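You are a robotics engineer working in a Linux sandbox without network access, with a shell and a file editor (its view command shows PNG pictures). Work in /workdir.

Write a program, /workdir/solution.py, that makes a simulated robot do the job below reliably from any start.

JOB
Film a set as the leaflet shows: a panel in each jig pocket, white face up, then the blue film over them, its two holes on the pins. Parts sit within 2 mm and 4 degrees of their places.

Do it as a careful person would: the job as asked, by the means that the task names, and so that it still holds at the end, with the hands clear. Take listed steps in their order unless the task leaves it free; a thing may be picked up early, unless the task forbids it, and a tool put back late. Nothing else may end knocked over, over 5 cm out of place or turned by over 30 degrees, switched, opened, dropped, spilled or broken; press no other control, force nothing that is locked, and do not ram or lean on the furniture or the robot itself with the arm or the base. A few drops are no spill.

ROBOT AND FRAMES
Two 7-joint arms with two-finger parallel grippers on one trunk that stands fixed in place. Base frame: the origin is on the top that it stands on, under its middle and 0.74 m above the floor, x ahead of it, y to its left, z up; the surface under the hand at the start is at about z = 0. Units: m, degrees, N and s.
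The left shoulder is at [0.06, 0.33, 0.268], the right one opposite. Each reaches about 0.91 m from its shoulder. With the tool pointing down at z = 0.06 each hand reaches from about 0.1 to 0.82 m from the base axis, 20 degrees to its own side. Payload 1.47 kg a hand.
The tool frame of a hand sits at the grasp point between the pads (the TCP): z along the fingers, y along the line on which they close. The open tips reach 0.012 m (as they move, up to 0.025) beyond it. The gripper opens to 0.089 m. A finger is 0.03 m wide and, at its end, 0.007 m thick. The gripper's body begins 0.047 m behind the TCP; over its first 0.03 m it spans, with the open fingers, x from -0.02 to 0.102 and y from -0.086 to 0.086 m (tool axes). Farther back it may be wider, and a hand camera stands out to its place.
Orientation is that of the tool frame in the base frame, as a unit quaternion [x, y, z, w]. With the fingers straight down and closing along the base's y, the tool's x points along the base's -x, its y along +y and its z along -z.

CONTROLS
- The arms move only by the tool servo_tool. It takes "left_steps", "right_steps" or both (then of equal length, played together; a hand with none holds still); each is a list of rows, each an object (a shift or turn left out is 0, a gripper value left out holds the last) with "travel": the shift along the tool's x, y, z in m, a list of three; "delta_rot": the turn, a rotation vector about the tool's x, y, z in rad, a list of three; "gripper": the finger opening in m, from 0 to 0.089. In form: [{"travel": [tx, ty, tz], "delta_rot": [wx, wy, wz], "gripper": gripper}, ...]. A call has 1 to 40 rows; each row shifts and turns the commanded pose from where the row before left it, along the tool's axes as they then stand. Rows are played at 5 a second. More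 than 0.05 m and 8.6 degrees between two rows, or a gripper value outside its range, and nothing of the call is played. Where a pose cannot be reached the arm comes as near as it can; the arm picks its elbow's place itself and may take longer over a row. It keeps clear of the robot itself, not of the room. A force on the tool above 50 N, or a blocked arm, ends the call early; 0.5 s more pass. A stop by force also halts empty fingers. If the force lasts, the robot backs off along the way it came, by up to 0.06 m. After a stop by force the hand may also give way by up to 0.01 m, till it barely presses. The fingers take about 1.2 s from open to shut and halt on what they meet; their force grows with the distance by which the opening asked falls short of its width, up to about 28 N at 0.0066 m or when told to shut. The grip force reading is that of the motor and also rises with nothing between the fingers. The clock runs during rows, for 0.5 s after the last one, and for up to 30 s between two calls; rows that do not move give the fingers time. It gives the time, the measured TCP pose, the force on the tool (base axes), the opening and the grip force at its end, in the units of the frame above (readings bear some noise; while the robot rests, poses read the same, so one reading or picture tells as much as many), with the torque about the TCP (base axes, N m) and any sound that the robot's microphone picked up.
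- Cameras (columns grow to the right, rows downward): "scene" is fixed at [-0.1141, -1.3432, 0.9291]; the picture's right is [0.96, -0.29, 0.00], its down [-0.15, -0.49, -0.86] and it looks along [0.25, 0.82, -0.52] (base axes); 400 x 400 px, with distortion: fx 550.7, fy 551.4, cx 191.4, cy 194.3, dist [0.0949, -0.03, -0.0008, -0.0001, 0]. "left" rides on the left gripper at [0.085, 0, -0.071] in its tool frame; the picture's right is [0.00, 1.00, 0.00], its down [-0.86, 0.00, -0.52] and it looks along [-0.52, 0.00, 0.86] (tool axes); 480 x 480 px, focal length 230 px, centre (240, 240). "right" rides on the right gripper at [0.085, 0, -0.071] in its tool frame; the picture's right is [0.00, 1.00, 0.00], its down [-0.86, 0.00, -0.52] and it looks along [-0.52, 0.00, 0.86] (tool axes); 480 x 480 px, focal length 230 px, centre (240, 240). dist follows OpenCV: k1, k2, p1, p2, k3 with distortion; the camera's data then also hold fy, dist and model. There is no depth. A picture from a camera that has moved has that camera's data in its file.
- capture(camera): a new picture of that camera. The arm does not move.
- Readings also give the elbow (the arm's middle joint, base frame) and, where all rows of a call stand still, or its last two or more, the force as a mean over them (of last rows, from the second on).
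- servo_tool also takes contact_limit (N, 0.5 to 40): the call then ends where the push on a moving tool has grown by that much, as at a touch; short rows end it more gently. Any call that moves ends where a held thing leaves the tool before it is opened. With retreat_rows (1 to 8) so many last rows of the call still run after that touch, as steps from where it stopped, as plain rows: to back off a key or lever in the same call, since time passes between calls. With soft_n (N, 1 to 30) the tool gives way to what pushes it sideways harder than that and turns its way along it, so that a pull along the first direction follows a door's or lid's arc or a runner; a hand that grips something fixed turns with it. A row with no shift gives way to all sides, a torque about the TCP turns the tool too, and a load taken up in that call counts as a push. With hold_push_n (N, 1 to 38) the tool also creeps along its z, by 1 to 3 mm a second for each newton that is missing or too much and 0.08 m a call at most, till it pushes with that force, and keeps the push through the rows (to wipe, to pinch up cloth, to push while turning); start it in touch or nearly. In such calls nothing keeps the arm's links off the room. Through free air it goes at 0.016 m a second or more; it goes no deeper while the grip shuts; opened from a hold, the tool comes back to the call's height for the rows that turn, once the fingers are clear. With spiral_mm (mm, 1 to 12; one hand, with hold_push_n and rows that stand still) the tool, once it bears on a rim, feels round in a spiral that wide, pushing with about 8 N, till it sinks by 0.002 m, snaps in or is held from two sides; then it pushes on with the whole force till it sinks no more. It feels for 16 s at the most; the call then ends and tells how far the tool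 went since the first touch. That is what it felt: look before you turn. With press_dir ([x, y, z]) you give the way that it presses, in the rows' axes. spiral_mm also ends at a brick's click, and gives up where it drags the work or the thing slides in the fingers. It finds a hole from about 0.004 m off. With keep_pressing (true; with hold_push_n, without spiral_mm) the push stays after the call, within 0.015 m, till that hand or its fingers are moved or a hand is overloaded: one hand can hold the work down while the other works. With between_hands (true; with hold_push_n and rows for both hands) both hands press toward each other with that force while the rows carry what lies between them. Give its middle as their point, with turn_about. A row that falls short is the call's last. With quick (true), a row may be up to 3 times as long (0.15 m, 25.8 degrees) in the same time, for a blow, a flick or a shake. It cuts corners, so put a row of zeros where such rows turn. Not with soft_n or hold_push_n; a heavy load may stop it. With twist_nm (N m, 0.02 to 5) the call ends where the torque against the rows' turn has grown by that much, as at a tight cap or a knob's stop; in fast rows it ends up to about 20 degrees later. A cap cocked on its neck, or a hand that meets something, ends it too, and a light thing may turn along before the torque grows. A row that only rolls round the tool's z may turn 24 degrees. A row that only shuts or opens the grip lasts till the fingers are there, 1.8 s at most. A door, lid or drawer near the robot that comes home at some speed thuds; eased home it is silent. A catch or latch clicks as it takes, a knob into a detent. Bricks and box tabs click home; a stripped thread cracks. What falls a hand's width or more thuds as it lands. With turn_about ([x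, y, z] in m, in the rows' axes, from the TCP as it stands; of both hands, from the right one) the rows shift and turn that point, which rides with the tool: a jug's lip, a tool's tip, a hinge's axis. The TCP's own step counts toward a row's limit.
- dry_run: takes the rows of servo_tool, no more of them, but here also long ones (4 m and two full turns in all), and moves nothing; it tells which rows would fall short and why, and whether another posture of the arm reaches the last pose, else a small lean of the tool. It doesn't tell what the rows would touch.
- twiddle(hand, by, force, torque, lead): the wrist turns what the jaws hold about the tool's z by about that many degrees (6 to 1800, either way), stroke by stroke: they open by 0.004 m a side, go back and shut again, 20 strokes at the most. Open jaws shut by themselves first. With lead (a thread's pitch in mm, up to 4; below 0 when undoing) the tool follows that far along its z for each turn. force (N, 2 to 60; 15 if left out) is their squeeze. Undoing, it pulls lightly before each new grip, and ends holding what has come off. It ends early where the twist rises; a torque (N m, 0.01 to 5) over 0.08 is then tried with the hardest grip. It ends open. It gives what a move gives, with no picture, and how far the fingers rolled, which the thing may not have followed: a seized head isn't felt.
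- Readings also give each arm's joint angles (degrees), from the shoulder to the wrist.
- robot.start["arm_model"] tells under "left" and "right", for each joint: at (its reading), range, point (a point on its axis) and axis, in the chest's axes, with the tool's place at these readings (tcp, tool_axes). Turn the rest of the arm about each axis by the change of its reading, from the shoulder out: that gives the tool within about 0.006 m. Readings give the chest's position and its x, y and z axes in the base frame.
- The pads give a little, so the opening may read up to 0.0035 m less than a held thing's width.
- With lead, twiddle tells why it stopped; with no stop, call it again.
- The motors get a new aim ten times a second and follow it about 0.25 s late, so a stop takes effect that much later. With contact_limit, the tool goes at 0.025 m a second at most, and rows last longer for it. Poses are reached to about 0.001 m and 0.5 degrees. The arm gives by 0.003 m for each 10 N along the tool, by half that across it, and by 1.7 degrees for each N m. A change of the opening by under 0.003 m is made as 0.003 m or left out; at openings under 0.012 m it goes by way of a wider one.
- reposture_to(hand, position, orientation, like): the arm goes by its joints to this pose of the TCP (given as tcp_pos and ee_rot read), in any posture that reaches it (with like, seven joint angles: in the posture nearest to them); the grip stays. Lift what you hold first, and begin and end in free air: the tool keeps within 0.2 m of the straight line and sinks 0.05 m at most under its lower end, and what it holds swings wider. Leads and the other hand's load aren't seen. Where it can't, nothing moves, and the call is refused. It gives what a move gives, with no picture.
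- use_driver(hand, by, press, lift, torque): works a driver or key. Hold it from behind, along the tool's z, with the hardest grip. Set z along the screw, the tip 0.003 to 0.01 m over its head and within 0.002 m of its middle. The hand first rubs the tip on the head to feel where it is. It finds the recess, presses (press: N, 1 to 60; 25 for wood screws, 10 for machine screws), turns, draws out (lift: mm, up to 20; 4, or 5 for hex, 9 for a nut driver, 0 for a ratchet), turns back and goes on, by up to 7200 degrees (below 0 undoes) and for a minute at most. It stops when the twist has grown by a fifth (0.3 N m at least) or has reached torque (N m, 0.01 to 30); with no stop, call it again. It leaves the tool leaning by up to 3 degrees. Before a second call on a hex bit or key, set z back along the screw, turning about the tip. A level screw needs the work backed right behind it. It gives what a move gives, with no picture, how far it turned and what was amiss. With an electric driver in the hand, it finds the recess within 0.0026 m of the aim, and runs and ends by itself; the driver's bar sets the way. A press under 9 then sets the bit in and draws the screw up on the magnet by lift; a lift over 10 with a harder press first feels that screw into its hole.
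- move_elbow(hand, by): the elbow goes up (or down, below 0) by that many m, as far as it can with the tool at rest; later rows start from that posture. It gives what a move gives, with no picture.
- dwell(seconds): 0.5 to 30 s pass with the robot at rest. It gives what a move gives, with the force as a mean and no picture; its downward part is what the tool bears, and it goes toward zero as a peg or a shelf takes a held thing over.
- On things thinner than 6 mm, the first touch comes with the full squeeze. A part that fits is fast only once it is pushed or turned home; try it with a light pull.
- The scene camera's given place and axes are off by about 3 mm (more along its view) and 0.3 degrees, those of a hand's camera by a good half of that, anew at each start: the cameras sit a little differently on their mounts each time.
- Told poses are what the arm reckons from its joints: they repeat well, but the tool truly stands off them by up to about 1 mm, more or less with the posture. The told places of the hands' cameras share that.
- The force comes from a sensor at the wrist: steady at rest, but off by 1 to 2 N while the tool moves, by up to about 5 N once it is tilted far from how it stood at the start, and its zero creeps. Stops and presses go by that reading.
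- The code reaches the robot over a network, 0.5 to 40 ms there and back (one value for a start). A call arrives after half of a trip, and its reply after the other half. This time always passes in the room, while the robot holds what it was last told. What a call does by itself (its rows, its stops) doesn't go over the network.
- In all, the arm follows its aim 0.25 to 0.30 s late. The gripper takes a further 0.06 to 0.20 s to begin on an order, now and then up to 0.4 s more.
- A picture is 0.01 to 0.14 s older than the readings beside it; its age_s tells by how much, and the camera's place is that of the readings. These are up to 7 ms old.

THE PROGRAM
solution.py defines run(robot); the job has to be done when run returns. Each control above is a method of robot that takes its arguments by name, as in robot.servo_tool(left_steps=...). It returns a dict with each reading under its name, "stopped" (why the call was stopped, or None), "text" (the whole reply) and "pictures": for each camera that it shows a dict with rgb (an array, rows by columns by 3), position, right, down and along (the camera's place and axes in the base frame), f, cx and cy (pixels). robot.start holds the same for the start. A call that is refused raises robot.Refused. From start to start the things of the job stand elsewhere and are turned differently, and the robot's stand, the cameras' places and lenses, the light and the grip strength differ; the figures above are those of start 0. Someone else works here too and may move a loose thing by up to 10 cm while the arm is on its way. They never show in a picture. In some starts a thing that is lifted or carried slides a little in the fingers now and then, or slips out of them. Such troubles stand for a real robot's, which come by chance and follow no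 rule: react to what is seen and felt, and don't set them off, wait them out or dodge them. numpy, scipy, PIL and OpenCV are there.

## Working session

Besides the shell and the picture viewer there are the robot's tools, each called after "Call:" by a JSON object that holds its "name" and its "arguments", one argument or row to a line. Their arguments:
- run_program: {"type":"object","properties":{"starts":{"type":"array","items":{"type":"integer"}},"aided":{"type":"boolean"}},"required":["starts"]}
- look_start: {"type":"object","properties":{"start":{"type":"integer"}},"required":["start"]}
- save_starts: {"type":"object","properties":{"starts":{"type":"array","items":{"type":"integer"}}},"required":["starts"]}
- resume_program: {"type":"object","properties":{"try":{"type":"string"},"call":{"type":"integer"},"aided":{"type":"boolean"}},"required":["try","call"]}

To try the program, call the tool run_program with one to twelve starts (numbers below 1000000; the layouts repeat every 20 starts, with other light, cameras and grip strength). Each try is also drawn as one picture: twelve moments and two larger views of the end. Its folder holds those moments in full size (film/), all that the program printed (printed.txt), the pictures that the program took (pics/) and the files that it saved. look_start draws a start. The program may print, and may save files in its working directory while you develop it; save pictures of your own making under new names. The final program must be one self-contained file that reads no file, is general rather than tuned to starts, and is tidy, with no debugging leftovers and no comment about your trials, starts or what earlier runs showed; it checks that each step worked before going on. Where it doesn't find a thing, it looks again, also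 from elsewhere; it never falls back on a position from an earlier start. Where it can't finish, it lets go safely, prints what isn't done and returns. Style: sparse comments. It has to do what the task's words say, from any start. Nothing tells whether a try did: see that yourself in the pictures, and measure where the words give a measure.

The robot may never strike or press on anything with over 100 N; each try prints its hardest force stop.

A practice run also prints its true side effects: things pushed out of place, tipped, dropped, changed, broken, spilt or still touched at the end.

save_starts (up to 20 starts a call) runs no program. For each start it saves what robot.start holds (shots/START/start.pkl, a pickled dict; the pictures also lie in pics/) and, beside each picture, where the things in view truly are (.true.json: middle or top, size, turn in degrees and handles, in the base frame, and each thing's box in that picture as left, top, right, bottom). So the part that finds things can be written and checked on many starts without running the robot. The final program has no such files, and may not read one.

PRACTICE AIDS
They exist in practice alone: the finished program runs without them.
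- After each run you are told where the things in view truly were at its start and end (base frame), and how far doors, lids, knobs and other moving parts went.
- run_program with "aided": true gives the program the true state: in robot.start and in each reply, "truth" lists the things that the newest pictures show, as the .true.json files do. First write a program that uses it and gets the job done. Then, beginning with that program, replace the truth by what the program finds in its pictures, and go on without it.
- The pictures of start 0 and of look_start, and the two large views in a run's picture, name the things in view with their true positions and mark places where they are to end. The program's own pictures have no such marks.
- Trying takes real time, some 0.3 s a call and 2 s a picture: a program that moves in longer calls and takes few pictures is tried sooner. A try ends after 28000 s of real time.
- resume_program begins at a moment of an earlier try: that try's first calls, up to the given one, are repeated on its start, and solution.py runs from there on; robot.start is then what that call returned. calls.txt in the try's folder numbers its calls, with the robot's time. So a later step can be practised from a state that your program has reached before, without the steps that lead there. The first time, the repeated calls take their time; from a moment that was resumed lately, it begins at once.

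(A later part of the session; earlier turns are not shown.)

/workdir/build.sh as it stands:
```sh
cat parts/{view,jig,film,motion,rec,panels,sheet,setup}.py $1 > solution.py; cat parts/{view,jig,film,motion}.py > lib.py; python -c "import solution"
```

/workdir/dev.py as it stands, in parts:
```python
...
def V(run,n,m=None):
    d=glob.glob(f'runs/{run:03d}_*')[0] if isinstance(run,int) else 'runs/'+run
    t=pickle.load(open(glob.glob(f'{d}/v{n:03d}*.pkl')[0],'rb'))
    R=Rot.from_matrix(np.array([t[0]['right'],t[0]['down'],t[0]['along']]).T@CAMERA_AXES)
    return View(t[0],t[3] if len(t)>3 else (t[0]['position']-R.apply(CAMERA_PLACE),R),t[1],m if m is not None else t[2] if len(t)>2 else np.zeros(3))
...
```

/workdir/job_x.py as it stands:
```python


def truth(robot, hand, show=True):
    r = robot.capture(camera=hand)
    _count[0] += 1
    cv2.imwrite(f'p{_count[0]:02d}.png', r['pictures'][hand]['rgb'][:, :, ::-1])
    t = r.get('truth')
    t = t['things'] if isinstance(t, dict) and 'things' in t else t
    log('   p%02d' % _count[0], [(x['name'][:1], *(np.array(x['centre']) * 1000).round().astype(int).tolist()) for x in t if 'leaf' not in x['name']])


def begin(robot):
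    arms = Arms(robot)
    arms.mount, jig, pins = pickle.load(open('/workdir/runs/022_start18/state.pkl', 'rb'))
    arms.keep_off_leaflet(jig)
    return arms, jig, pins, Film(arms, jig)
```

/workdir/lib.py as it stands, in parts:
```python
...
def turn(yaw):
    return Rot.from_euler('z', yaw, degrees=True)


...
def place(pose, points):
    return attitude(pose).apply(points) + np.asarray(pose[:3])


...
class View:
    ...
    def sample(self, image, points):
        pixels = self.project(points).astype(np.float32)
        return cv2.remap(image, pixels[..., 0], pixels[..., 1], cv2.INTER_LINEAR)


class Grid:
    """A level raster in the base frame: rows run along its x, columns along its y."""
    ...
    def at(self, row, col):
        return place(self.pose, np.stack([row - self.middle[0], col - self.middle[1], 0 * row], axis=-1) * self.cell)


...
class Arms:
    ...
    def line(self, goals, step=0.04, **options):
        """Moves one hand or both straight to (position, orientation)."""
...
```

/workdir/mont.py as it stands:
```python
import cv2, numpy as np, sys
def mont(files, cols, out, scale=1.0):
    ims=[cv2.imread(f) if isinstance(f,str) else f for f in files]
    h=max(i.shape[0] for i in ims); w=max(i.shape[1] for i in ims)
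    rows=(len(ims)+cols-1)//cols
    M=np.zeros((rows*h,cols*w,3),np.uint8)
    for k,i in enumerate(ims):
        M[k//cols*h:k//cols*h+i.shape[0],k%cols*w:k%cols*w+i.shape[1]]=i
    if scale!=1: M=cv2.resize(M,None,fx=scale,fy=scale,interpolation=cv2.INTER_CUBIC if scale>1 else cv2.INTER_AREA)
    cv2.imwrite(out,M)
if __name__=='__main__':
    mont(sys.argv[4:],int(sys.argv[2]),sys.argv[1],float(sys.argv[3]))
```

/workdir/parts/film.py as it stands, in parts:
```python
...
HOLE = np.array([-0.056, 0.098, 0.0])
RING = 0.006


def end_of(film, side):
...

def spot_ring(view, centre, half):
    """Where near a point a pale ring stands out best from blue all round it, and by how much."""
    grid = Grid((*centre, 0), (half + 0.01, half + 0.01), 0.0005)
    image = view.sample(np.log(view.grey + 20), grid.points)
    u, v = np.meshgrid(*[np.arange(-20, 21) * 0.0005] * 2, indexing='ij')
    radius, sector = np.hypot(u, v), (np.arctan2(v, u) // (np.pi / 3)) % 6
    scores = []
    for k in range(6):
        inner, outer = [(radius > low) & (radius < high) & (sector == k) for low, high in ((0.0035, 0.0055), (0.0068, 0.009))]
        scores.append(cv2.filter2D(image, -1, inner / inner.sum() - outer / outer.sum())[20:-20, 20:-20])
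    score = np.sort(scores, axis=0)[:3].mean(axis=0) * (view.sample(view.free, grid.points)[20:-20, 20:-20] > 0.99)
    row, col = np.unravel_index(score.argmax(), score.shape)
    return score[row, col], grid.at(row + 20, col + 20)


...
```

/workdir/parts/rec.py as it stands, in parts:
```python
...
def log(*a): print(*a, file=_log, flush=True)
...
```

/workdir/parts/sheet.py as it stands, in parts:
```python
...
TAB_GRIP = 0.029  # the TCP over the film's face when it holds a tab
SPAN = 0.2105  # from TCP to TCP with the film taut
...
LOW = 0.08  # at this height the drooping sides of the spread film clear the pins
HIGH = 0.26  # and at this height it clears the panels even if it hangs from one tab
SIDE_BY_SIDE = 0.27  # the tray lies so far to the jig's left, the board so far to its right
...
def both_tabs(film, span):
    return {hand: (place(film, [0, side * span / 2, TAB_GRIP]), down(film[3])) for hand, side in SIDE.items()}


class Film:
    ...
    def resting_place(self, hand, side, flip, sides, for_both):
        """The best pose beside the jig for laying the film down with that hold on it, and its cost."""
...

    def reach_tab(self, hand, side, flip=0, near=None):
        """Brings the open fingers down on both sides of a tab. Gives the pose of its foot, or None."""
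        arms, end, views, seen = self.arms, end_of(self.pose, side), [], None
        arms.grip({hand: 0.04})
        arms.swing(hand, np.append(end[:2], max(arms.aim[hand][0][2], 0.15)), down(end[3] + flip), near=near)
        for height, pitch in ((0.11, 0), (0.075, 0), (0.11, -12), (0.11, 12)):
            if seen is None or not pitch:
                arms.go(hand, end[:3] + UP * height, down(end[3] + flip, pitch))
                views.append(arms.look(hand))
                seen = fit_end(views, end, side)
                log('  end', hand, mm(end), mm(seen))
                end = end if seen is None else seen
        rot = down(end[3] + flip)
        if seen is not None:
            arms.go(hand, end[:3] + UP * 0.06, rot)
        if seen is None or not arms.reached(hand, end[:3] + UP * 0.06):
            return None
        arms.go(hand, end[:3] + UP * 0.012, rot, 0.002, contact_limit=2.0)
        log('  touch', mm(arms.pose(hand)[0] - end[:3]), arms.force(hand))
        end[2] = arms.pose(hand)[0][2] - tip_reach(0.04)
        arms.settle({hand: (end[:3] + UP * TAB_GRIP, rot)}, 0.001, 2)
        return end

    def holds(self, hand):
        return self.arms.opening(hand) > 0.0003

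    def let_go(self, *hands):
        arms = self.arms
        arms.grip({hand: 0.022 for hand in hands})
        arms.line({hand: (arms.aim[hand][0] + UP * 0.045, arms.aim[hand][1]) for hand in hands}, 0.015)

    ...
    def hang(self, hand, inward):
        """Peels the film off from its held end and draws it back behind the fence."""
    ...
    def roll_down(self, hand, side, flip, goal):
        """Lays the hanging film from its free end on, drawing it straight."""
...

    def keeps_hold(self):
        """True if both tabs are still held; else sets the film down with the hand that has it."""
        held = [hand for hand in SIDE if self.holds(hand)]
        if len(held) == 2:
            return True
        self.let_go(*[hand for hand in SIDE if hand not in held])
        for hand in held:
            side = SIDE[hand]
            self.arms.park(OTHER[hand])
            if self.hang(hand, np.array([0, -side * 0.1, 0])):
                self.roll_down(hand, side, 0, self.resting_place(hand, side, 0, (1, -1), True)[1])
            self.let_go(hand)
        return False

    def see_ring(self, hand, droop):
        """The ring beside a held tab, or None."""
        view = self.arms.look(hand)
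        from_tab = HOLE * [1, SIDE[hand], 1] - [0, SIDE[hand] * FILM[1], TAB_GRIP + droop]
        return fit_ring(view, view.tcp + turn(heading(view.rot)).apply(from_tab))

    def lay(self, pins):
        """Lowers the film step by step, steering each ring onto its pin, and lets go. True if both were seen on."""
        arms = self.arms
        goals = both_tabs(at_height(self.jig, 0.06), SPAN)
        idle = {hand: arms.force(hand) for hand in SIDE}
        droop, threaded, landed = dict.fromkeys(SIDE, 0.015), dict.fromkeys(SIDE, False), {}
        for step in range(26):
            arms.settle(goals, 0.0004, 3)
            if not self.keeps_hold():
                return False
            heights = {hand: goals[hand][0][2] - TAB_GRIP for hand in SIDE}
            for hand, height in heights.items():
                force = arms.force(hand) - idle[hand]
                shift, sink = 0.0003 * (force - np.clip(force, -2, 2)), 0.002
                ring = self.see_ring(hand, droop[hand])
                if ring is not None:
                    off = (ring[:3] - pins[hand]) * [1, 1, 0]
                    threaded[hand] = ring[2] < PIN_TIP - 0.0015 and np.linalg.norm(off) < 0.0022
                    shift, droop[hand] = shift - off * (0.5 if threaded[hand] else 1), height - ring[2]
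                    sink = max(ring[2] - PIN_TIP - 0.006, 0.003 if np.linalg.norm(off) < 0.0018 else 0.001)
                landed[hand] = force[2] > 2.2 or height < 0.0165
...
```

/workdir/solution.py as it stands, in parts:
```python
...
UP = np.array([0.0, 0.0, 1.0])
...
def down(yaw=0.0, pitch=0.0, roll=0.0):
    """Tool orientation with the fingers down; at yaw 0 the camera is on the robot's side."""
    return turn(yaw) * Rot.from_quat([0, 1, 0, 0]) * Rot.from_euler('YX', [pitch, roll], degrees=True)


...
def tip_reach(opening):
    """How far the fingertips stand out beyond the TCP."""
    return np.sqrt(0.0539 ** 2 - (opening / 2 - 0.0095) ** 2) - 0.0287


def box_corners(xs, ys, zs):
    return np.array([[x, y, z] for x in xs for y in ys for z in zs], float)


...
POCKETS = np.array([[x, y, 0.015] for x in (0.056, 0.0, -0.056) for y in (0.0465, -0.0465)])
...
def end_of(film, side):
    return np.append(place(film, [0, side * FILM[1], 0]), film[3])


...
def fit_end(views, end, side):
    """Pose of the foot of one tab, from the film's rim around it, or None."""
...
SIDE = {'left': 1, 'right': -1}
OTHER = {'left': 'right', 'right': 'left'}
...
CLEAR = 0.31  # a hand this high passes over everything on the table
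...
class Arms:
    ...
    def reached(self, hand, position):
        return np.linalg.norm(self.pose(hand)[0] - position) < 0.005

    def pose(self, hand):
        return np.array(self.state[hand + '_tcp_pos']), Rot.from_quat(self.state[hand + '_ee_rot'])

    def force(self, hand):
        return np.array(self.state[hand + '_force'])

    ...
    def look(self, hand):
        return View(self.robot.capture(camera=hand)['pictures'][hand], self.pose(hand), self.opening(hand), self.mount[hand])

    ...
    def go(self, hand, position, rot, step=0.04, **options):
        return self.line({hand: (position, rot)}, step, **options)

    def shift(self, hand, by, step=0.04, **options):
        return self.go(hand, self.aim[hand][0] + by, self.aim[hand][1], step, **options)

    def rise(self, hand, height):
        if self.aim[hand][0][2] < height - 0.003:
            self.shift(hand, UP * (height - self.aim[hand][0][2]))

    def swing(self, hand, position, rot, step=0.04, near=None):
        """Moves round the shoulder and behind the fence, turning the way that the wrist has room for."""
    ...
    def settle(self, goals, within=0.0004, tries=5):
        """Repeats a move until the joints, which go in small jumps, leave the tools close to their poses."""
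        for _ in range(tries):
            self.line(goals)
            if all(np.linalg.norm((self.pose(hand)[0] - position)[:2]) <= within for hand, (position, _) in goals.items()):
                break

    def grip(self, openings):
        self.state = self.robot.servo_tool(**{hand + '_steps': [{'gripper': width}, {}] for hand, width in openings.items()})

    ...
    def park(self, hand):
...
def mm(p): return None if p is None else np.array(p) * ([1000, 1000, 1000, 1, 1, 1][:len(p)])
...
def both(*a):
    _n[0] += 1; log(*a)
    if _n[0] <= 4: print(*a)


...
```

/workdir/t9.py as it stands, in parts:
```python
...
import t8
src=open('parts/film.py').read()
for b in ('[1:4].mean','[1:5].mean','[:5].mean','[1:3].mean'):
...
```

View /workdir/v/a.png

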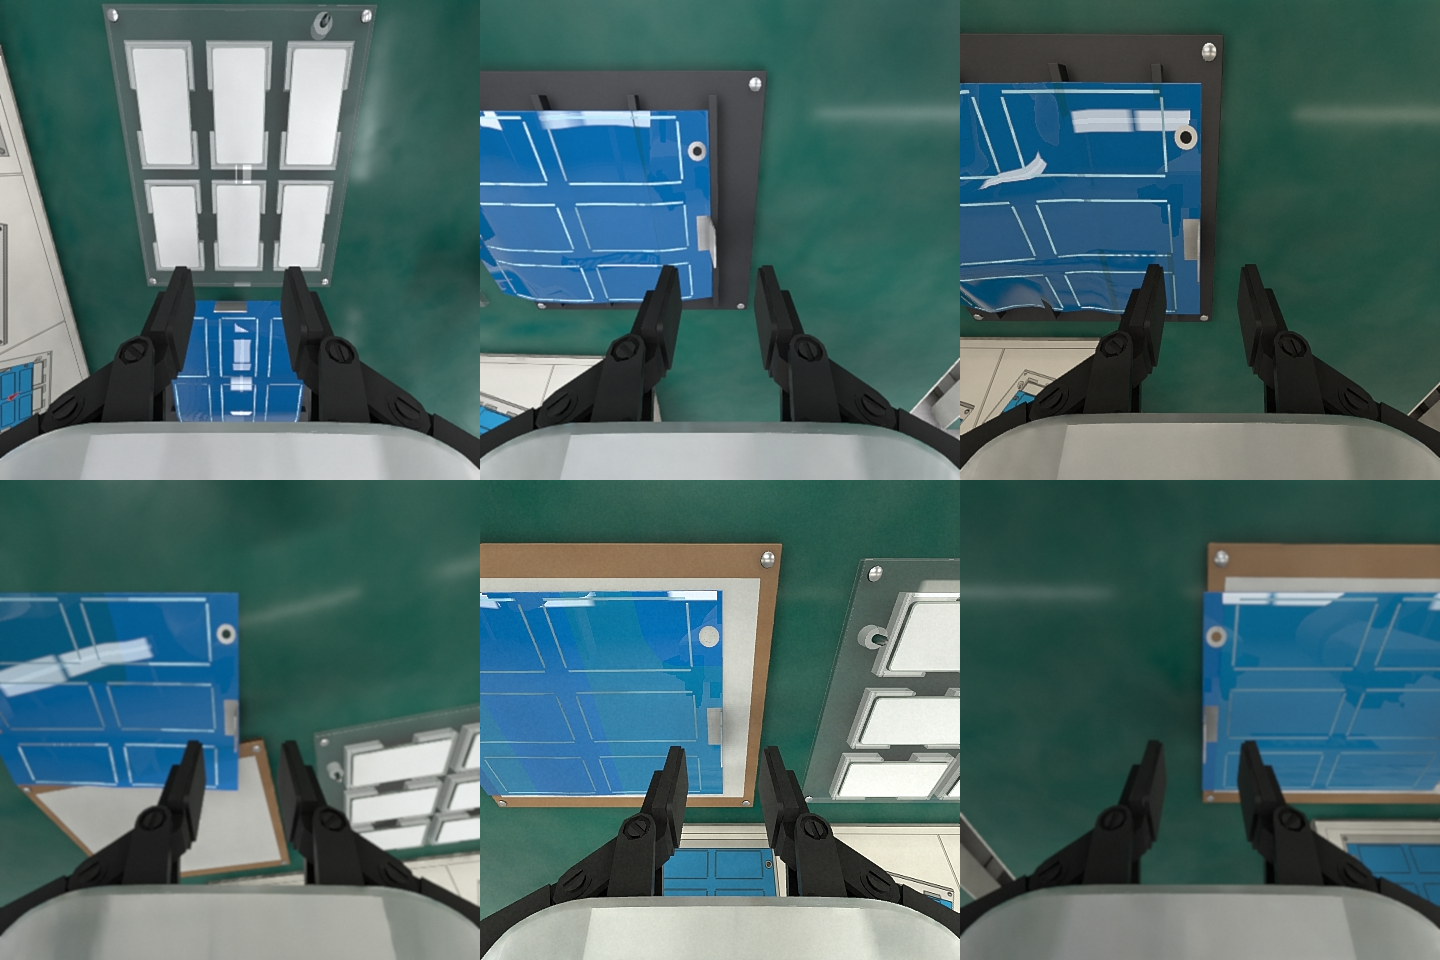

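```bash
cd /workdir && python - <<'E'
from dev import *
ims=[]
for r,n,e in (('027_start9',38,[458.82,-494.96,0.8,-64.45]),('027_start1',None,None),('019_start8',42,[275.33,-559.19,7.04,-93.8]),('022_start4',55,[350.56,-54.,6.29,0.37])):
    if n is None: continue
    v=V(r,n); e=np.array(e)/[1000,1000,1000,1]
    g=Grid(e,(0.035,0.02),0.0001)
    im=v.sample(v.rgb,g.points)[:,:,::-1].copy()
    for k in range(0,701,50): cv2.line(im,(0,k),(15,k),(0,255,255))
    for k in range(0,401,50): cv2.line(im,(k,0),(k,15),(0,255,255))
    ims.append(im)
cv2.imwrite('v/a.png',np.hstack(ims))
E
```

```text
(no output)
```

View /workdir/v/a.png

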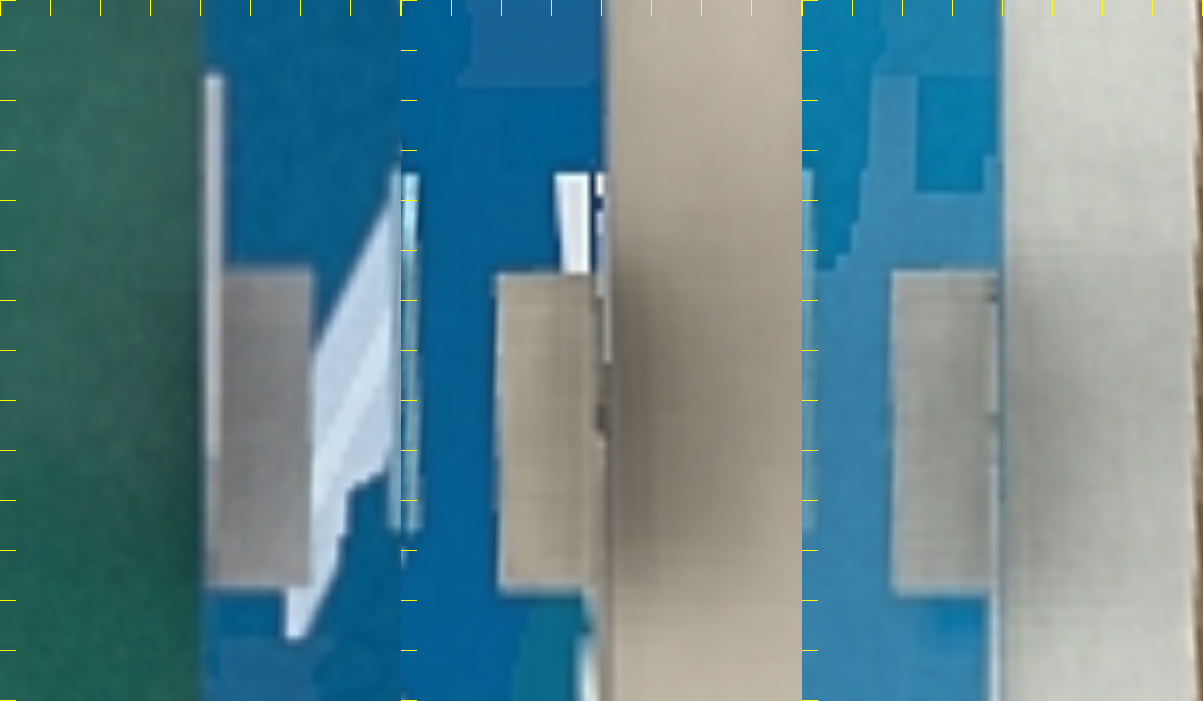

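```bash
cd /workdir && python - <<'E'
s=open('parts/film.py').read()
s=s.replace("RING = 0.006\n","RING = 0.006\nFLAP = np.array([0.008, -0.0055, 0.0])  # from a tab's foot to the middle of its grey flap on the film\n")
s=s.replace('''def spot_ring(view, centre, half):''','''def fit_flap(views, end, side):
    """Corrects the place of a tab's foot by crossing the lines of sight to its flap. None if two views don't show it."""
    u, v = np.meshgrid(np.arange(-44, 45) * 0.0005, np.arange(-20, 21) * 0.0005 * side, indexing='ij')
    flap = (np.abs(u) < 0.016) & (v > -0.0055) & (v < 0.002)
    around = (v < 0.002) & ~flap
    middle = place(end, FLAP * [1, side, 1])
    for _ in range(3):
        grid, across, eyes = Grid((*middle, end[3]), (0.04, 0.018), 0.0005), [], []
        for view in views:
            score = cv2.filter2D(view.sample(view.blue, grid.points), -1, around / around.sum() - flap / flap.sum())[44:-44, 20:-20]
            row, col = np.unravel_index(score.argmax(), score.shape)
            if score[row, col] > 0.55:
                ray = grid.at(row + 44, col + 20) - view.pos
                across.append(np.eye(3) - np.outer(ray, ray) / (ray @ ray))
                eyes.append(across[-1] @ view.pos)
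        if len(eyes) < 2:
            return None
        middle = np.linalg.solve(sum(across) + 1e-5 * np.eye(3), sum(eyes) + 1e-5 * middle)
    foot = middle - turn(end[3]).apply(FLAP * [1, side, 1])
    return np.append(foot, end[3]) if np.linalg.norm(foot - end[:3]) < 0.025 else None


def spot_ring(view, centre, half):''')
open('parts/film.py','w').write(s)
E
bash build.sh; cat > t11.py <<'E'
from dev import *
import re
for f in sorted(glob.glob('runs/0[12][0-9]_*/log.txt')):
    L=open(f).read().split('\n'); run=f.split('/')[1]
    for i,l in enumerate(L):
        if l.startswith('  touch') and L[i-1].startswith('  end') and 'reach_tab' in L[i-4]:
            e=np.array(re.findall(r'\[([^\]]*)\]',L[i-1])[-1].split(),float)/[1000,1000,1000,1]
            t=float(re.findall(r'\[([^\]]*)\]',l)[0].split()[2])-24.17+e[2]*1000
            vs=[V(run,int(L[k].split()[1][1:4])) for k in (i-4,i-2)]
            side=max((1,-1),key=lambda s:-vs[1].sample(vs[1].blue,place(e,np.array([[0.03,s*0.02,0]]))[None]).mean())
            r=fit_flap(vs,e,side)
            print(run,L[i-1].split()[1],'rim z %.1f touch %.1f'%(e[2]*1000,t),None if r is None else ('flap z %.1f'%(r[2]*1000),turn(-e[3]).apply(r[:3]-e[:3])[:2].round(4)*1000))
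E
python t11.py
```

```text
019_start0 right rim z 2.3 touch 14.7 None
019_start0 right rim z -0.1 touch 14.6 ('flap z 5.1', array([-4.2, -0.8]))
019_start0 right rim z 2.7 touch 14.5 ('flap z 6.4', array([-2.4, -1.3]))
019_start0 right rim z 2.7 touch 14.5 ('flap z 6.4', array([-2.4, -1.1]))
019_start6 right rim z 0.8 touch 0.5 ('flap z -3.8', array([2.4, 0.6]))
019_start6 left rim z 7.3 touch 5.6 ('flap z 7.3', array([-0.5, -0.5]))
019_start6 right rim z 7.2 touch 6.6 ('flap z 7.2', array([0., 0.]))
019_start8 right rim z -0.5 touch 0.7 ('flap z 3.7', array([-2.1,  0.2]))
019_start8 right rim z 7.0 touch 7.9 ('flap z 8.8', array([-1. ,  0.8]))
019_start8 left rim z 0.1 touch 12.6 ('flap z 12.4', array([-13.9,  -1.3]))
019_start8 right rim z 7.1 touch 10.8 ('flap z 14.4', array([ 0.3, -0.8]))
022_start18 right rim z 5.7 touch 6.2 ('flap z 4.9', array([0.9, 0.3]))
022_start18 right rim z 8.6 touch 4.2 None
022_start18 left rim z 16.9 touch 11.9 ('flap z 8.5', array([ 3.6, -2.1]))
022_start18 right rim z 10.8 touch 9.3 ('flap z 5.4', array([ 0.5, -0.4]))
022_start18 left rim z 16.4 touch 14.9 ('flap z 15.6', array([-2.3, -0.8]))
022_start18 right rim z 14.0 touch 15.3 ('flap z 11.0', array([-0.1,  0.4]))
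022_start18 left rim z 16.1 touch 15.0 ('flap z 18.4', array([-4.2, -0.2]))
022_start18 right rim z 15.6 touch 17.6 ('flap z 18.8', array([-1.6, -0.1]))
022_start19 right rim z 0.8 touch 0.2 ('flap z -2.6', array([1.7, 0.1]))
022_start19 left rim z 14.5 touch 12.4 ('flap z 19.2', array([-2.9, -1. ]))
022_start19 right rim z 8.3 touch 6.0 ('flap z 5.0', array([-0.4,  0.1]))
022_start19 left rim z 7.4 touch 10.4 ('flap z 10.5', array([-0.9, -0.1]))
022_start19 right rim z 14.3 touch 7.8 ('flap z 6.0', array([1.9, 0.3]))
022_start4 right rim z 15.0 touch 2.5 ('flap z -0.5', array([ 3.7, -0.4]))
022_start4 left rim z 6.3 touch 6.4 ('flap z 6.3', array([ 0., -0.]))
022_start4 right rim z 0.4 touch 6.6 ('flap z 7.7', array([-7.2,  1.2]))
022_start4 left rim z -0.8 touch 6.6 ('flap z 8.4', array([-8.8, -0.2]))
022_start4 right rim z -2.3 touch 6.9 ('flap z 6.0', array([-8.2, -0.5]))
022_start4 left rim z 14.2 touch 15.0 ('flap z 14.4', array([-1.6, -0.2]))
022_start4 right rim z 7.5 touch 15.3 ('flap z 15.3', array([-9.3,  0.7]))
022_start4 left rim z 11.3 touch 14.9 ('flap z 14.0', array([-4.5, -0.7]))
022_start4 right rim z 15.2 touch 17.4 ('flap z 15.1', array([-1. ,  0.5]))
027_start1 right rim z -0.1 touch 0.7 None
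027_start1 left rim z 8.4 touch 6.6 ('flap z 9.0', array([-0.9,  0.3]))
027_start1 right rim z 7.3 touch 7.0 ('flap z 7.3', array([-0.5,  0. ]))
027_start1 right rim z 26.1 touch 26.5 None
027_start1 right rim z 25.8 touch 26.5 None
027_start1 right rim z 26.1 touch 26.3 None
027_start1 right rim z 25.6 touch 26.1 None
027_start1 right rim z 25.8 touch 26.1 None
027_start2 right rim z 1.1 touch 0.4 ('flap z 4.4', array([-1.7,  0.1]))
027_start3 right rim z 0.6 touch 0.6 ('flap z 0.6', array([-0. , -0.5]))
027_start3 left rim z 9.8 touch 9.0 ('flap z 3.7', array([ 2. , -1.4]))
027_start3 right rim z 5.7 touch 6.1 ('flap z 3.7', array([-0.5,  0. ]))
027_start5 right rim z 7.2 touch 6.7 ('flap z 7.3', array([0.4, 0.2]))
027_start5 left rim z 11.5 touch 9.4 ('flap z 7.5', array([-0.5,  0.1]))
027_start5 right rim z 15.5 touch 12.6 ('flap z 19.0', array([-2.7,  0.8]))
027_start7 right rim z 1.6 touch 0.3 ('flap z -6.3', array([-3.7,  1. ]))
027_start7 right rim z 1.9 touch 0.6 ('flap z 6.5', array([2.2, 0.4]))
027_start7 left rim z 6.6 touch 6.8 ('flap z 2.8', array([ 2.4, -0.6]))
027_start7 right rim z 7.4 touch 7.0 ('flap z 11.0', array([-1.8, -0.4]))
027_start9 right rim z 0.8 touch 0.8 ('flap z 4.6', array([2. , 0.1]))
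027_start9 left rim z 24.5 touch 11.7 ('flap z 3.0', array([ 2.6, -2.2]))
027_start9 right rim z 7.2 touch 6.5 ('flap z 7.2', array([-2. , -0.5]))
```

```bash
cd /workdir && python - <<'E'
s=open('parts/sheet.py').read()
a=s.index("    def reach_tab(self")
b=s.index("    def holds(self, hand):")
s=s[:a]+'''    def reach_tab(self, hand, side, flip=0, near=None):
        """Brings the open fingers down beside a tab without pressing the film, which would stick fast. Gives its foot, or None."""
        arms, end, views, foot = self.arms, end_of(self.pose, side), [], None
        arms.grip({hand: 0.04})
        arms.swing(hand, np.append(end[:2], max(arms.aim[hand][0][2], 0.15)), down(end[3] + flip), near=near)
        for height, pitch in ((0.14, 15), (0.07, 0), (0.1, 20), (0.09, -12)):
            arms.go(hand, place(end, [0, -side * 0.004, height]), down(end[3] + flip, pitch))
            views.append(arms.look(hand))
            rim = fit_end(views, end, side)
            end = end if rim is None else rim
            foot = fit_flap(views, end, side)
            log('  end', hand, mm(rim), mm(foot))
            if foot is not None:
                break
        if foot is None:
            return None
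        rot = down(foot[3] + flip)
        arms.go(hand, foot[:3] + UP * 0.06, rot)
        if not arms.reached(hand, foot[:3] + UP * 0.06):
            return None
        if not arms.go(hand, foot[:3] + UP * TAB_GRIP, rot, 0.003, contact_limit=3.0):
            foot[2] = arms.pose(hand)[0][2] - tip_reach(0.04)
            both('  touched', mm(foot))
        arms.settle({hand: (foot[:3] + UP * TAB_GRIP, rot)}, 0.001, 2)
        return foot

'''+s[b:]
a=s.index("    def keeps_hold(self):")
b=s.index("    def see_ring(self")
s=s[:a]+'''    def keeps_hold(self):
        """True if both tabs are still held; else lays the film aside with the hand that has it."""
        arms, held = self.arms, [hand for hand in SIDE if self.holds(hand)]
        if len(held) == 2:
            return True
        self.let_go(*[hand for hand in SIDE if hand not in held])
        for hand in held:
            side, tab = SIDE[hand], arms.pose(hand)[0]
            if tab[2] < HIGH and np.linalg.norm(tab[:2] - end_of(self.jig, side)[:2]) < 0.03:
                self.peel_off_panel(hand)
            arms.park(OTHER[hand])
            if self.hang(hand, np.array([0, -side * 0.1, 0]) * (arms.aim[hand][0][2] < 0.2)):
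                self.roll_down(hand, side, 0, self.resting_place(hand, side, 0, (1, -1), True)[1])
            self.let_go(hand)
        return False

    def peel_off_panel(self, hand):
        """The dropped end sticks to the panel under it: the free hand holds that down while the other lifts the film."""
        arms, free, side = self.arms, OTHER[hand], -SIDE[hand]
        rot = down(self.jig[3] + side * 90)
        arms.grip({free: 0.0})
        arms.go(free, place(self.jig, [0, side * 0.17, max(arms.aim[free][0][2], 0.12)]), arms.aim[free][1])
        arms.swing(free, place(self.jig, [0, side * 0.13, 0.12]), down(self.jig[3] + side * 90, -10))
        view = arms.look(free)
        ys = np.arange(0.11, -0.1, -0.001)
        blue = view.sample(view.blue, place(self.jig, box_corners((-0.03, -0.022, -0.014, 0.032), side * ys, [0.015])).reshape(4, -1, 3))
        edge = ys[np.append(blue.mean(axis=0)[:-1] > 0.4, True).argmax()]
        both('  film edge', edge, 'held at', mm(arms.pose(hand)[0]))
        if 0.0 < edge < 0.078:
            spot = place(self.jig, [0, side * max(edge + 0.018, 0.05), 0.015 + tip_reach(0)])
            arms.go(free, spot + UP * 0.04, rot)
            arms.go(free, spot - UP * 0.004, rot, 0.002, contact_limit=5.0)
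            log('  press', mm(arms.pose(free)[0] - spot), arms.force(free))
            position, held_rot = arms.aim[hand]
            arms.go(hand, np.append(place(self.jig, [0, -side * 0.08, 0])[:2], HIGH + 0.01), held_rot, 0.005, contact_limit=25)
            log('  peeled', mm(arms.pose(hand)[0]), arms.force(hand), arms.force(free))
            arms.shift(free, UP * 0.01, 0.005)
            arms.shift(free, turn(self.jig[3]).apply([0, side * 0.08, 0.06]))

'''+s[b:]
open('parts/sheet.py','w').write(s)
E
cat job_x.py - > job_h5.py <<'E'


def run(robot):
    arms, jig, pins, film = begin(robot)
    h, free = eval(open('/workdir/param.txt').read())
    arms.line(both_tabs(jig + [0, 0, h, 0], SPAN - 0.005))
    arms.grip({free: 0.02})
    film.let_go(free)
    film.peel_off_panel(OTHER[free])
    arms.rise(OTHER[free], CLEAR)
    truth(robot, free)
E
bash build.sh job_h5.py; echo "0.10,'right'" > param.txt; sed -i "s#eval(open('/workdir/param.txt').read())#PARAM#" job_h5.py; mk(){ bash build.sh job_h5.py; echo "PARAM = $1" >> solution.py; }; mk "0.10,'right'"
```

```text
(no output)
```

Call:
{"name": "resume_program", "arguments": {
  "try": "022_start18",
  "call": 304,
  "aided": true
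}}

```text
start 18: the program ran to its end; ended at 482 s after 15 calls; force stops 0; side effects: fs film is still touched; picture: runs/036_start18/film.png
truly, at the start (base frame, m): framed light panel middle [0.414, 0.145, 0.014], turned -87.0 degrees; framed light panel middle [0.429, 0.047, 0.014], turned -92.0 degrees; framed light panel middle [0.349, 0.153, 0.014], turned -92.0 degrees; framed light panel middle [0.35, 0.046, 0.014], turned -91.0 degrees; framed light panel middle [0.293, 0.153, 0.014], turned -90.0 degrees; framed light panel middle [0.289, 0.047, 0.014], turned -88.0 degrees; blue tabbed film middle [0.145, -0.473, 0.016], turned 2.0 degrees; filming leaflet middle [0.581, -0.099, 0.133], turned -88.0 degrees
truly, at the end (base frame, m): framed light panel middle [0.294, -0.216, 0.014], turned -90.0 degrees; framed light panel middle [0.406, -0.216, 0.014], turned -90.0 degrees; framed light panel middle [0.294, -0.124, 0.014], turned -89.0 degrees; framed light panel middle [0.35, -0.123, 0.014], turned -90.0 degrees; blue tabbed film middle [0.353, -0.134, 0.21], turned -80.0 degrees; filming leaflet middle [0.581, -0.099, 0.133], turned -88.0 degrees
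  film edge 0.07599999999999997 held at [350.5 -65.7 128.8]
```

```bash
cd /workdir && bash build.sh job_h5.py; echo "PARAM = 0.145,'left'" >> solution.py
```

```text
(no output)
```

Call:
{"name": "resume_program", "arguments": {
  "try": "022_start18",
  "call": 304,
  "aided": true
}}

```text
start 18: the program ran to its end; ended at 477 s after 15 calls; force stops 0; side effects: fs film is still touched; picture: runs/037_start18/film.png
truly, at the start (base frame, m): framed light panel middle [0.414, 0.145, 0.014], turned -87.0 degrees; framed light panel middle [0.429, 0.047, 0.014], turned -92.0 degrees; framed light panel middle [0.349, 0.153, 0.014], turned -92.0 degrees; framed light panel middle [0.35, 0.046, 0.014], turned -91.0 degrees; framed light panel middle [0.293, 0.153, 0.014], turned -90.0 degrees; framed light panel middle [0.289, 0.047, 0.014], turned -88.0 degrees; blue tabbed film middle [0.145, -0.473, 0.016], turned 2.0 degrees; filming leaflet middle [0.581, -0.099, 0.133], turned -88.0 degrees
truly, at the end (base frame, m): framed light panel middle [0.294, -0.216, 0.014], turned -90.0 degrees; framed light panel middle [0.406, -0.123, 0.014], turned -90.0 degrees; framed light panel middle [0.35, -0.216, 0.014], turned -90.0 degrees; framed light panel middle [0.406, -0.216, 0.014], turned -90.0 degrees; framed light panel middle [0.294, -0.123, 0.014], turned -90.0 degrees; framed light panel middle [0.35, -0.124, 0.014], turned -90.0 degrees; blue tabbed film middle [0.353, -0.196, 0.204], turned -90.0 degrees; filming leaflet middle [0.581, -0.099, 0.133], turned -88.0 degrees
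  film edge 0.048999999999999946 held at [ 350.7 -271.   173.4]
```

```bash
cd /workdir && bash build.sh job_h5.py; echo "PARAM = 0.17,'right'" >> solution.py
```

```text
(no output)
```

Call:
{"name": "resume_program", "arguments": {
  "try": "022_start18",
  "call": 304,
  "aided": true
}}

```text
start 18: the program ran to its end; ended at 468 s after 10 calls; force stops 0; side effects: fs film is still touched; picture: runs/038_start18/film.png
truly, at the start (base frame, m): framed light panel middle [0.414, 0.145, 0.014], turned -87.0 degrees; framed light panel middle [0.429, 0.047, 0.014], turned -92.0 degrees; framed light panel middle [0.349, 0.153, 0.014], turned -92.0 degrees; framed light panel middle [0.35, 0.046, 0.014], turned -91.0 degrees; framed light panel middle [0.293, 0.153, 0.014], turned -90.0 degrees; framed light panel middle [0.289, 0.047, 0.014], turned -88.0 degrees; blue tabbed film middle [0.145, -0.473, 0.016], turned 2.0 degrees; filming leaflet middle [0.581, -0.099, 0.133], turned -88.0 degrees
truly, at the end (base frame, m): framed light panel middle [0.294, -0.216, 0.014], turned -90.0 degrees; framed light panel middle [0.406, -0.123, 0.014], turned -90.0 degrees; framed light panel middle [0.35, -0.216, 0.014], turned -90.0 degrees; framed light panel middle [0.406, -0.216, 0.014], turned -90.0 degrees; framed light panel middle [0.294, -0.123, 0.014], turned -90.0 degrees; framed light panel middle [0.35, -0.123, 0.014], turned -90.0 degrees; blue tabbed film middle [0.351, -0.11, 0.21], turned -93.0 degrees; filming leaflet middle [0.581, -0.099, 0.133], turned -88.0 degrees
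  film edge -0.10000000000000019 held at [351.1 -65.8 199.2]
```

```bash
cd /workdir && for r in 036 037 038; do grep -v view runs/$r*/log.txt | cut -c1-190; done; python - <<'E'
from dev import *
ims=[V(r,0).rgb[:,:,::-1] for r in (36,37,38)]
cv2.imwrite('v/a.png',np.hstack(ims))
E
```

```text
  film edge 0.07599999999999997 held at [350.5 -65.7 128.8]
  press [ 0.54  0.35 -0.06] [0.  0.2 0.7]
  peeled [350.6 -88.8 271.6] [0.2 0.  0.3] [ 0.2 -0.2  0. ]
   p02 [('f', 294, -216, 14), ('f', 406, -123, 14), ('f', 350, -150, 146), ('f', 406, -216, 14), ('f', 294, -124, 14), ('f', 350, -123, 14), ('b', 353, -135, 210)]
  film edge 0.048999999999999946 held at [ 350.7 -271.   173.4]
  press [ 0.56  0.35 24.04] [0.3 0.1 1.4]
  peeled [ 350.8 -249.4  270.3] [ 0.1 -0.3 -0.3] [0.5 0.  0.5]
   p02 [('f', 294, -216, 14), ('f', 406, -123, 14), ('f', 350, -216, 14), ('f', 406, -216, 14), ('f', 294, -123, 14), ('f', 350, -124, 14), ('b', 353, -196, 204)]
  film edge -0.10000000000000019 held at [351.1 -65.8 199.2]
   p02 [('f', 294, -216, 14), ('f', 406, -123, 14), ('f', 350, -216, 14), ('f', 406, -216, 14), ('f', 294, -123, 14), ('f', 350, -123, 14), ('b', 351, -111, 210)]
```

View /workdir/v/a.png

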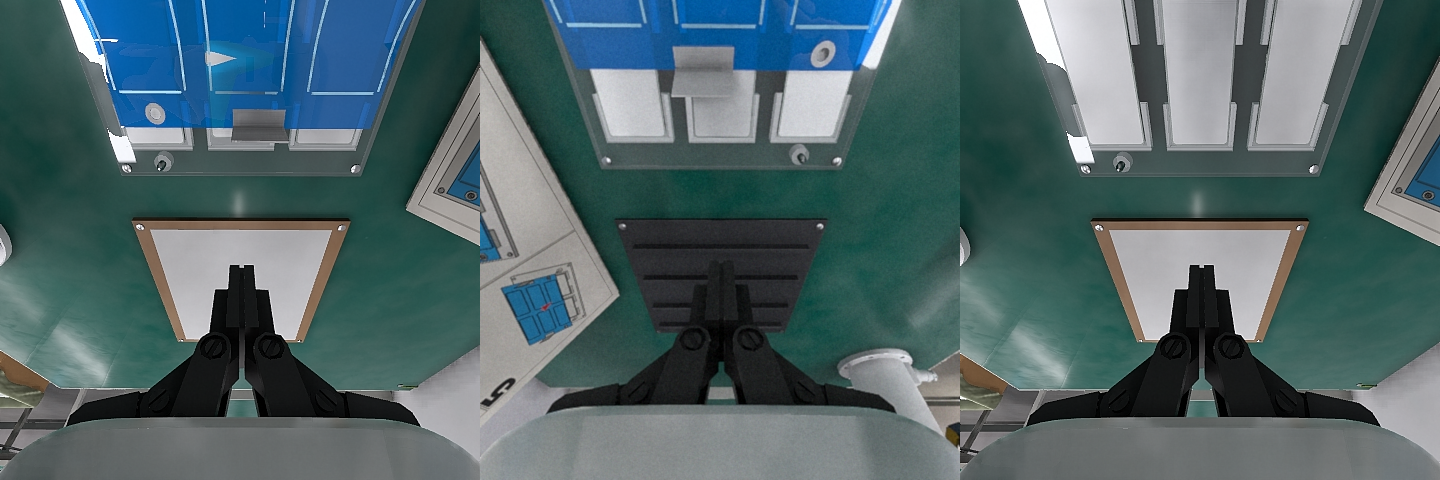

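```bash
cd /workdir && python - <<'E'
s=open('parts/sheet.py').read()
a=s.index("        arms, free, side = self.arms, OTHER[hand], -SIDE[hand]")
b=s.index("    def see_ring(self")
s=s[:a]+'''        arms, free, side = self.arms, OTHER[hand], -SIDE[hand]
        yaw = self.jig[3] - side * 90

        def tip_at(y, z):
            return place(self.jig, [0, side * y, POCKETS[0, 2] + z + tip_reach(0)])

        arms.grip({free: 0.0})
        arms.go(free, tip_at(0.17, 0.08), arms.aim[free][1])
        arms.swing(free, tip_at(0.14, 0.05), down(yaw))
        view = arms.look(free)
        ys = np.arange(0.11, -0.01, -0.001)
        lines = place(self.jig, box_corners((-0.036, -0.028, 0.03, 0.038), side * ys, [POCKETS[0, 2]])).reshape(4, -1, 3)
        edge = ys[(view.sample(view.blue, lines).mean(axis=0) > 0.4).argmax()]
        both('  film edge', edge, 'held at', mm(arms.pose(hand)[0]))
        if edge > 0.08:
            return
        y = max(edge + 0.0165, 0.075)
        arms.go(free, tip_at(y + 0.015, 0.04), down(yaw))
        arms.go(free, tip_at(y + 0.015, 0.004), down(yaw), 0.01)
        arms.go(free, tip_at(y, 0.003), down(yaw), 0.005)
        arms.go(free, tip_at(y, -0.007), down(yaw), 0.003)
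        log('  press', mm(arms.pose(free)[0] - tip_at(y, 0)), arms.force(free))
        arms.go(hand, place(self.jig, [0, -side * 0.06, HIGH + TAB_GRIP]), arms.aim[hand][1], 0.005, contact_limit=25)
        log('  peeled', mm(arms.pose(hand)[0]), arms.force(hand), arms.force(free))
        arms.go(free, tip_at(y, 0.01), down(yaw), 0.005)
        arms.go(free, tip_at(0.17, 0.08), down(yaw))

'''+s[b:]
s=s.replace("HIGH = 0.26 ","HIGH = 0.22 ")
open('parts/sheet.py','w').write(s)
E
bash build.sh job_h5.py; echo "PARAM = 0.10,'right'" >> solution.py
```

```text
(no output)
```

Call:
{"name": "resume_program", "arguments": {
  "try": "022_start18",
  "call": 304,
  "aided": true
}}

```text
start 18: the program ran to its end; ended at 486 s after 17 calls; force stops 0; side effects: fs film is still touched; picture: runs/039_start18/film.png
truly, at the start (base frame, m): framed light panel middle [0.414, 0.145, 0.014], turned -87.0 degrees; framed light panel middle [0.429, 0.047, 0.014], turned -92.0 degrees; framed light panel middle [0.349, 0.153, 0.014], turned -92.0 degrees; framed light panel middle [0.35, 0.046, 0.014], turned -91.0 degrees; framed light panel middle [0.293, 0.153, 0.014], turned -90.0 degrees; framed light panel middle [0.289, 0.047, 0.014], turned -88.0 degrees; blue tabbed film middle [0.145, -0.473, 0.016], turned 2.0 degrees; filming leaflet middle [0.581, -0.099, 0.133], turned -88.0 degrees
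truly, at the end (base frame, m): framed light panel middle [0.294, -0.216, 0.014], turned -90.0 degrees; framed light panel middle [0.406, -0.123, 0.014], turned -90.0 degrees; framed light panel middle [0.35, -0.216, 0.014], turned -90.0 degrees; framed light panel middle [0.406, -0.216, 0.014], turned -90.0 degrees; framed light panel middle [0.294, -0.123, 0.014], turned -90.0 degrees; framed light panel middle [0.35, -0.123, 0.014], turned -90.0 degrees; blue tabbed film middle [0.351, -0.154, 0.211], turned -91.0 degrees; filming leaflet middle [0.581, -0.099, 0.133], turned -88.0 degrees
  film edge 0.06999999999999997 held at [351.5 -65.4 129.3]
  [short] right [ 350.56 -254.95   32.36] 6.6 0.4  [-34.1, -11.3, 53.0, 162.2, 21.3, 26.5, 89.2]
```

```bash
cd /workdir && bash build.sh job_h5.py; echo "PARAM = 0.125,'left'" >> solution.py
```

```text
(no output)
```

Call:
{"name": "resume_program", "arguments": {
  "try": "022_start18",
  "call": 304,
  "aided": true
}}

```text
start 18: the program ran to its end; ended at 485 s after 17 calls; force stops 0; side effects: fs film is still touched; picture: runs/040_start18/film.png
truly, at the start (base frame, m): framed light panel middle [0.414, 0.145, 0.014], turned -87.0 degrees; framed light panel middle [0.429, 0.047, 0.014], turned -92.0 degrees; framed light panel middle [0.349, 0.153, 0.014], turned -92.0 degrees; framed light panel middle [0.35, 0.046, 0.014], turned -91.0 degrees; framed light panel middle [0.293, 0.153, 0.014], turned -90.0 degrees; framed light panel middle [0.289, 0.047, 0.014], turned -88.0 degrees; blue tabbed film middle [0.145, -0.473, 0.016], turned 2.0 degrees; filming leaflet middle [0.581, -0.099, 0.133], turned -88.0 degrees
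truly, at the end (base frame, m): framed light panel middle [0.294, -0.216, 0.014], turned -90.0 degrees; framed light panel middle [0.407, -0.123, 0.014], turned -90.0 degrees; framed light panel middle [0.35, -0.216, 0.014], turned -90.0 degrees; framed light panel middle [0.406, -0.216, 0.014], turned -90.0 degrees; framed light panel middle [0.294, -0.123, 0.014], turned -90.0 degrees; framed light panel middle [0.35, -0.123, 0.014], turned -90.0 degrees; blue tabbed film middle [0.353, -0.185, 0.204], turned -88.0 degrees; filming leaflet middle [0.581, -0.099, 0.133], turned -88.0 degrees
  film edge 0.05299999999999995 held at [ 350.3 -271.2  153.1]
  [short] left [350.54 -93.45  32.36] 6.6 0.6  [-73.4, -40.9, 124.5, 115.1, 46.1, 49.3, 114.9]
```

```bash
cd /workdir && for r in 039 040; do grep -v view runs/$r*/log.txt | cut -c1-190; done; python - <<'E'
from dev import *
ims=[V(r,0).rgb[:,:,::-1] for r in (39,40)]
cv2.imwrite('v/a.png',np.hstack(ims))
E
```

```text
  film edge 0.06999999999999997 held at [351.5 -65.4 129.3]
  [short] right [ 350.56 -254.95   32.36] 6.6 0.4  [-34.1, -11.3, 53.0, 162.2, 21.3, 26.5, 89.2]
  press [ 1.54  0.05 -0.56] [-7.7 -3.2 21.4]
  peeled [ 350.8 -109.7  248.8] [ 0.6 -0.3  0.1] [-7.7 -2.7 21. ]
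   p02 [('f', 294, -216, 14), ('f', 406, -123, 14), ('f', 350, -216, 14), ('f', 406, -216, 14), ('f', 294, -123, 14), ('f', 350, -123, 14), ('b', 351, -154, 211)]
  film edge 0.05299999999999995 held at [ 350.3 -271.2  153.1]
  [short] left [350.54 -93.45  32.36] 6.6 0.6  [-73.4, -40.9, 124.5, 115.1, 46.1, 49.3, 114.9]
  press [ 0.16 -0.55 -0.46] [-3.4  2.7 13.3]
  peeled [ 352.1 -228.7  247.4] [ 0.1 -0.3 -0.1] [-1.8  0.4 12.1]
   p02 [('f', 294, -216, 14), ('f', 407, -123, 14), ('f', 350, -216, 14), ('f', 406, -216, 14), ('f', 294, -123, 14), ('f', 350, -123, 14), ('b', 353, -185, 204)]
```

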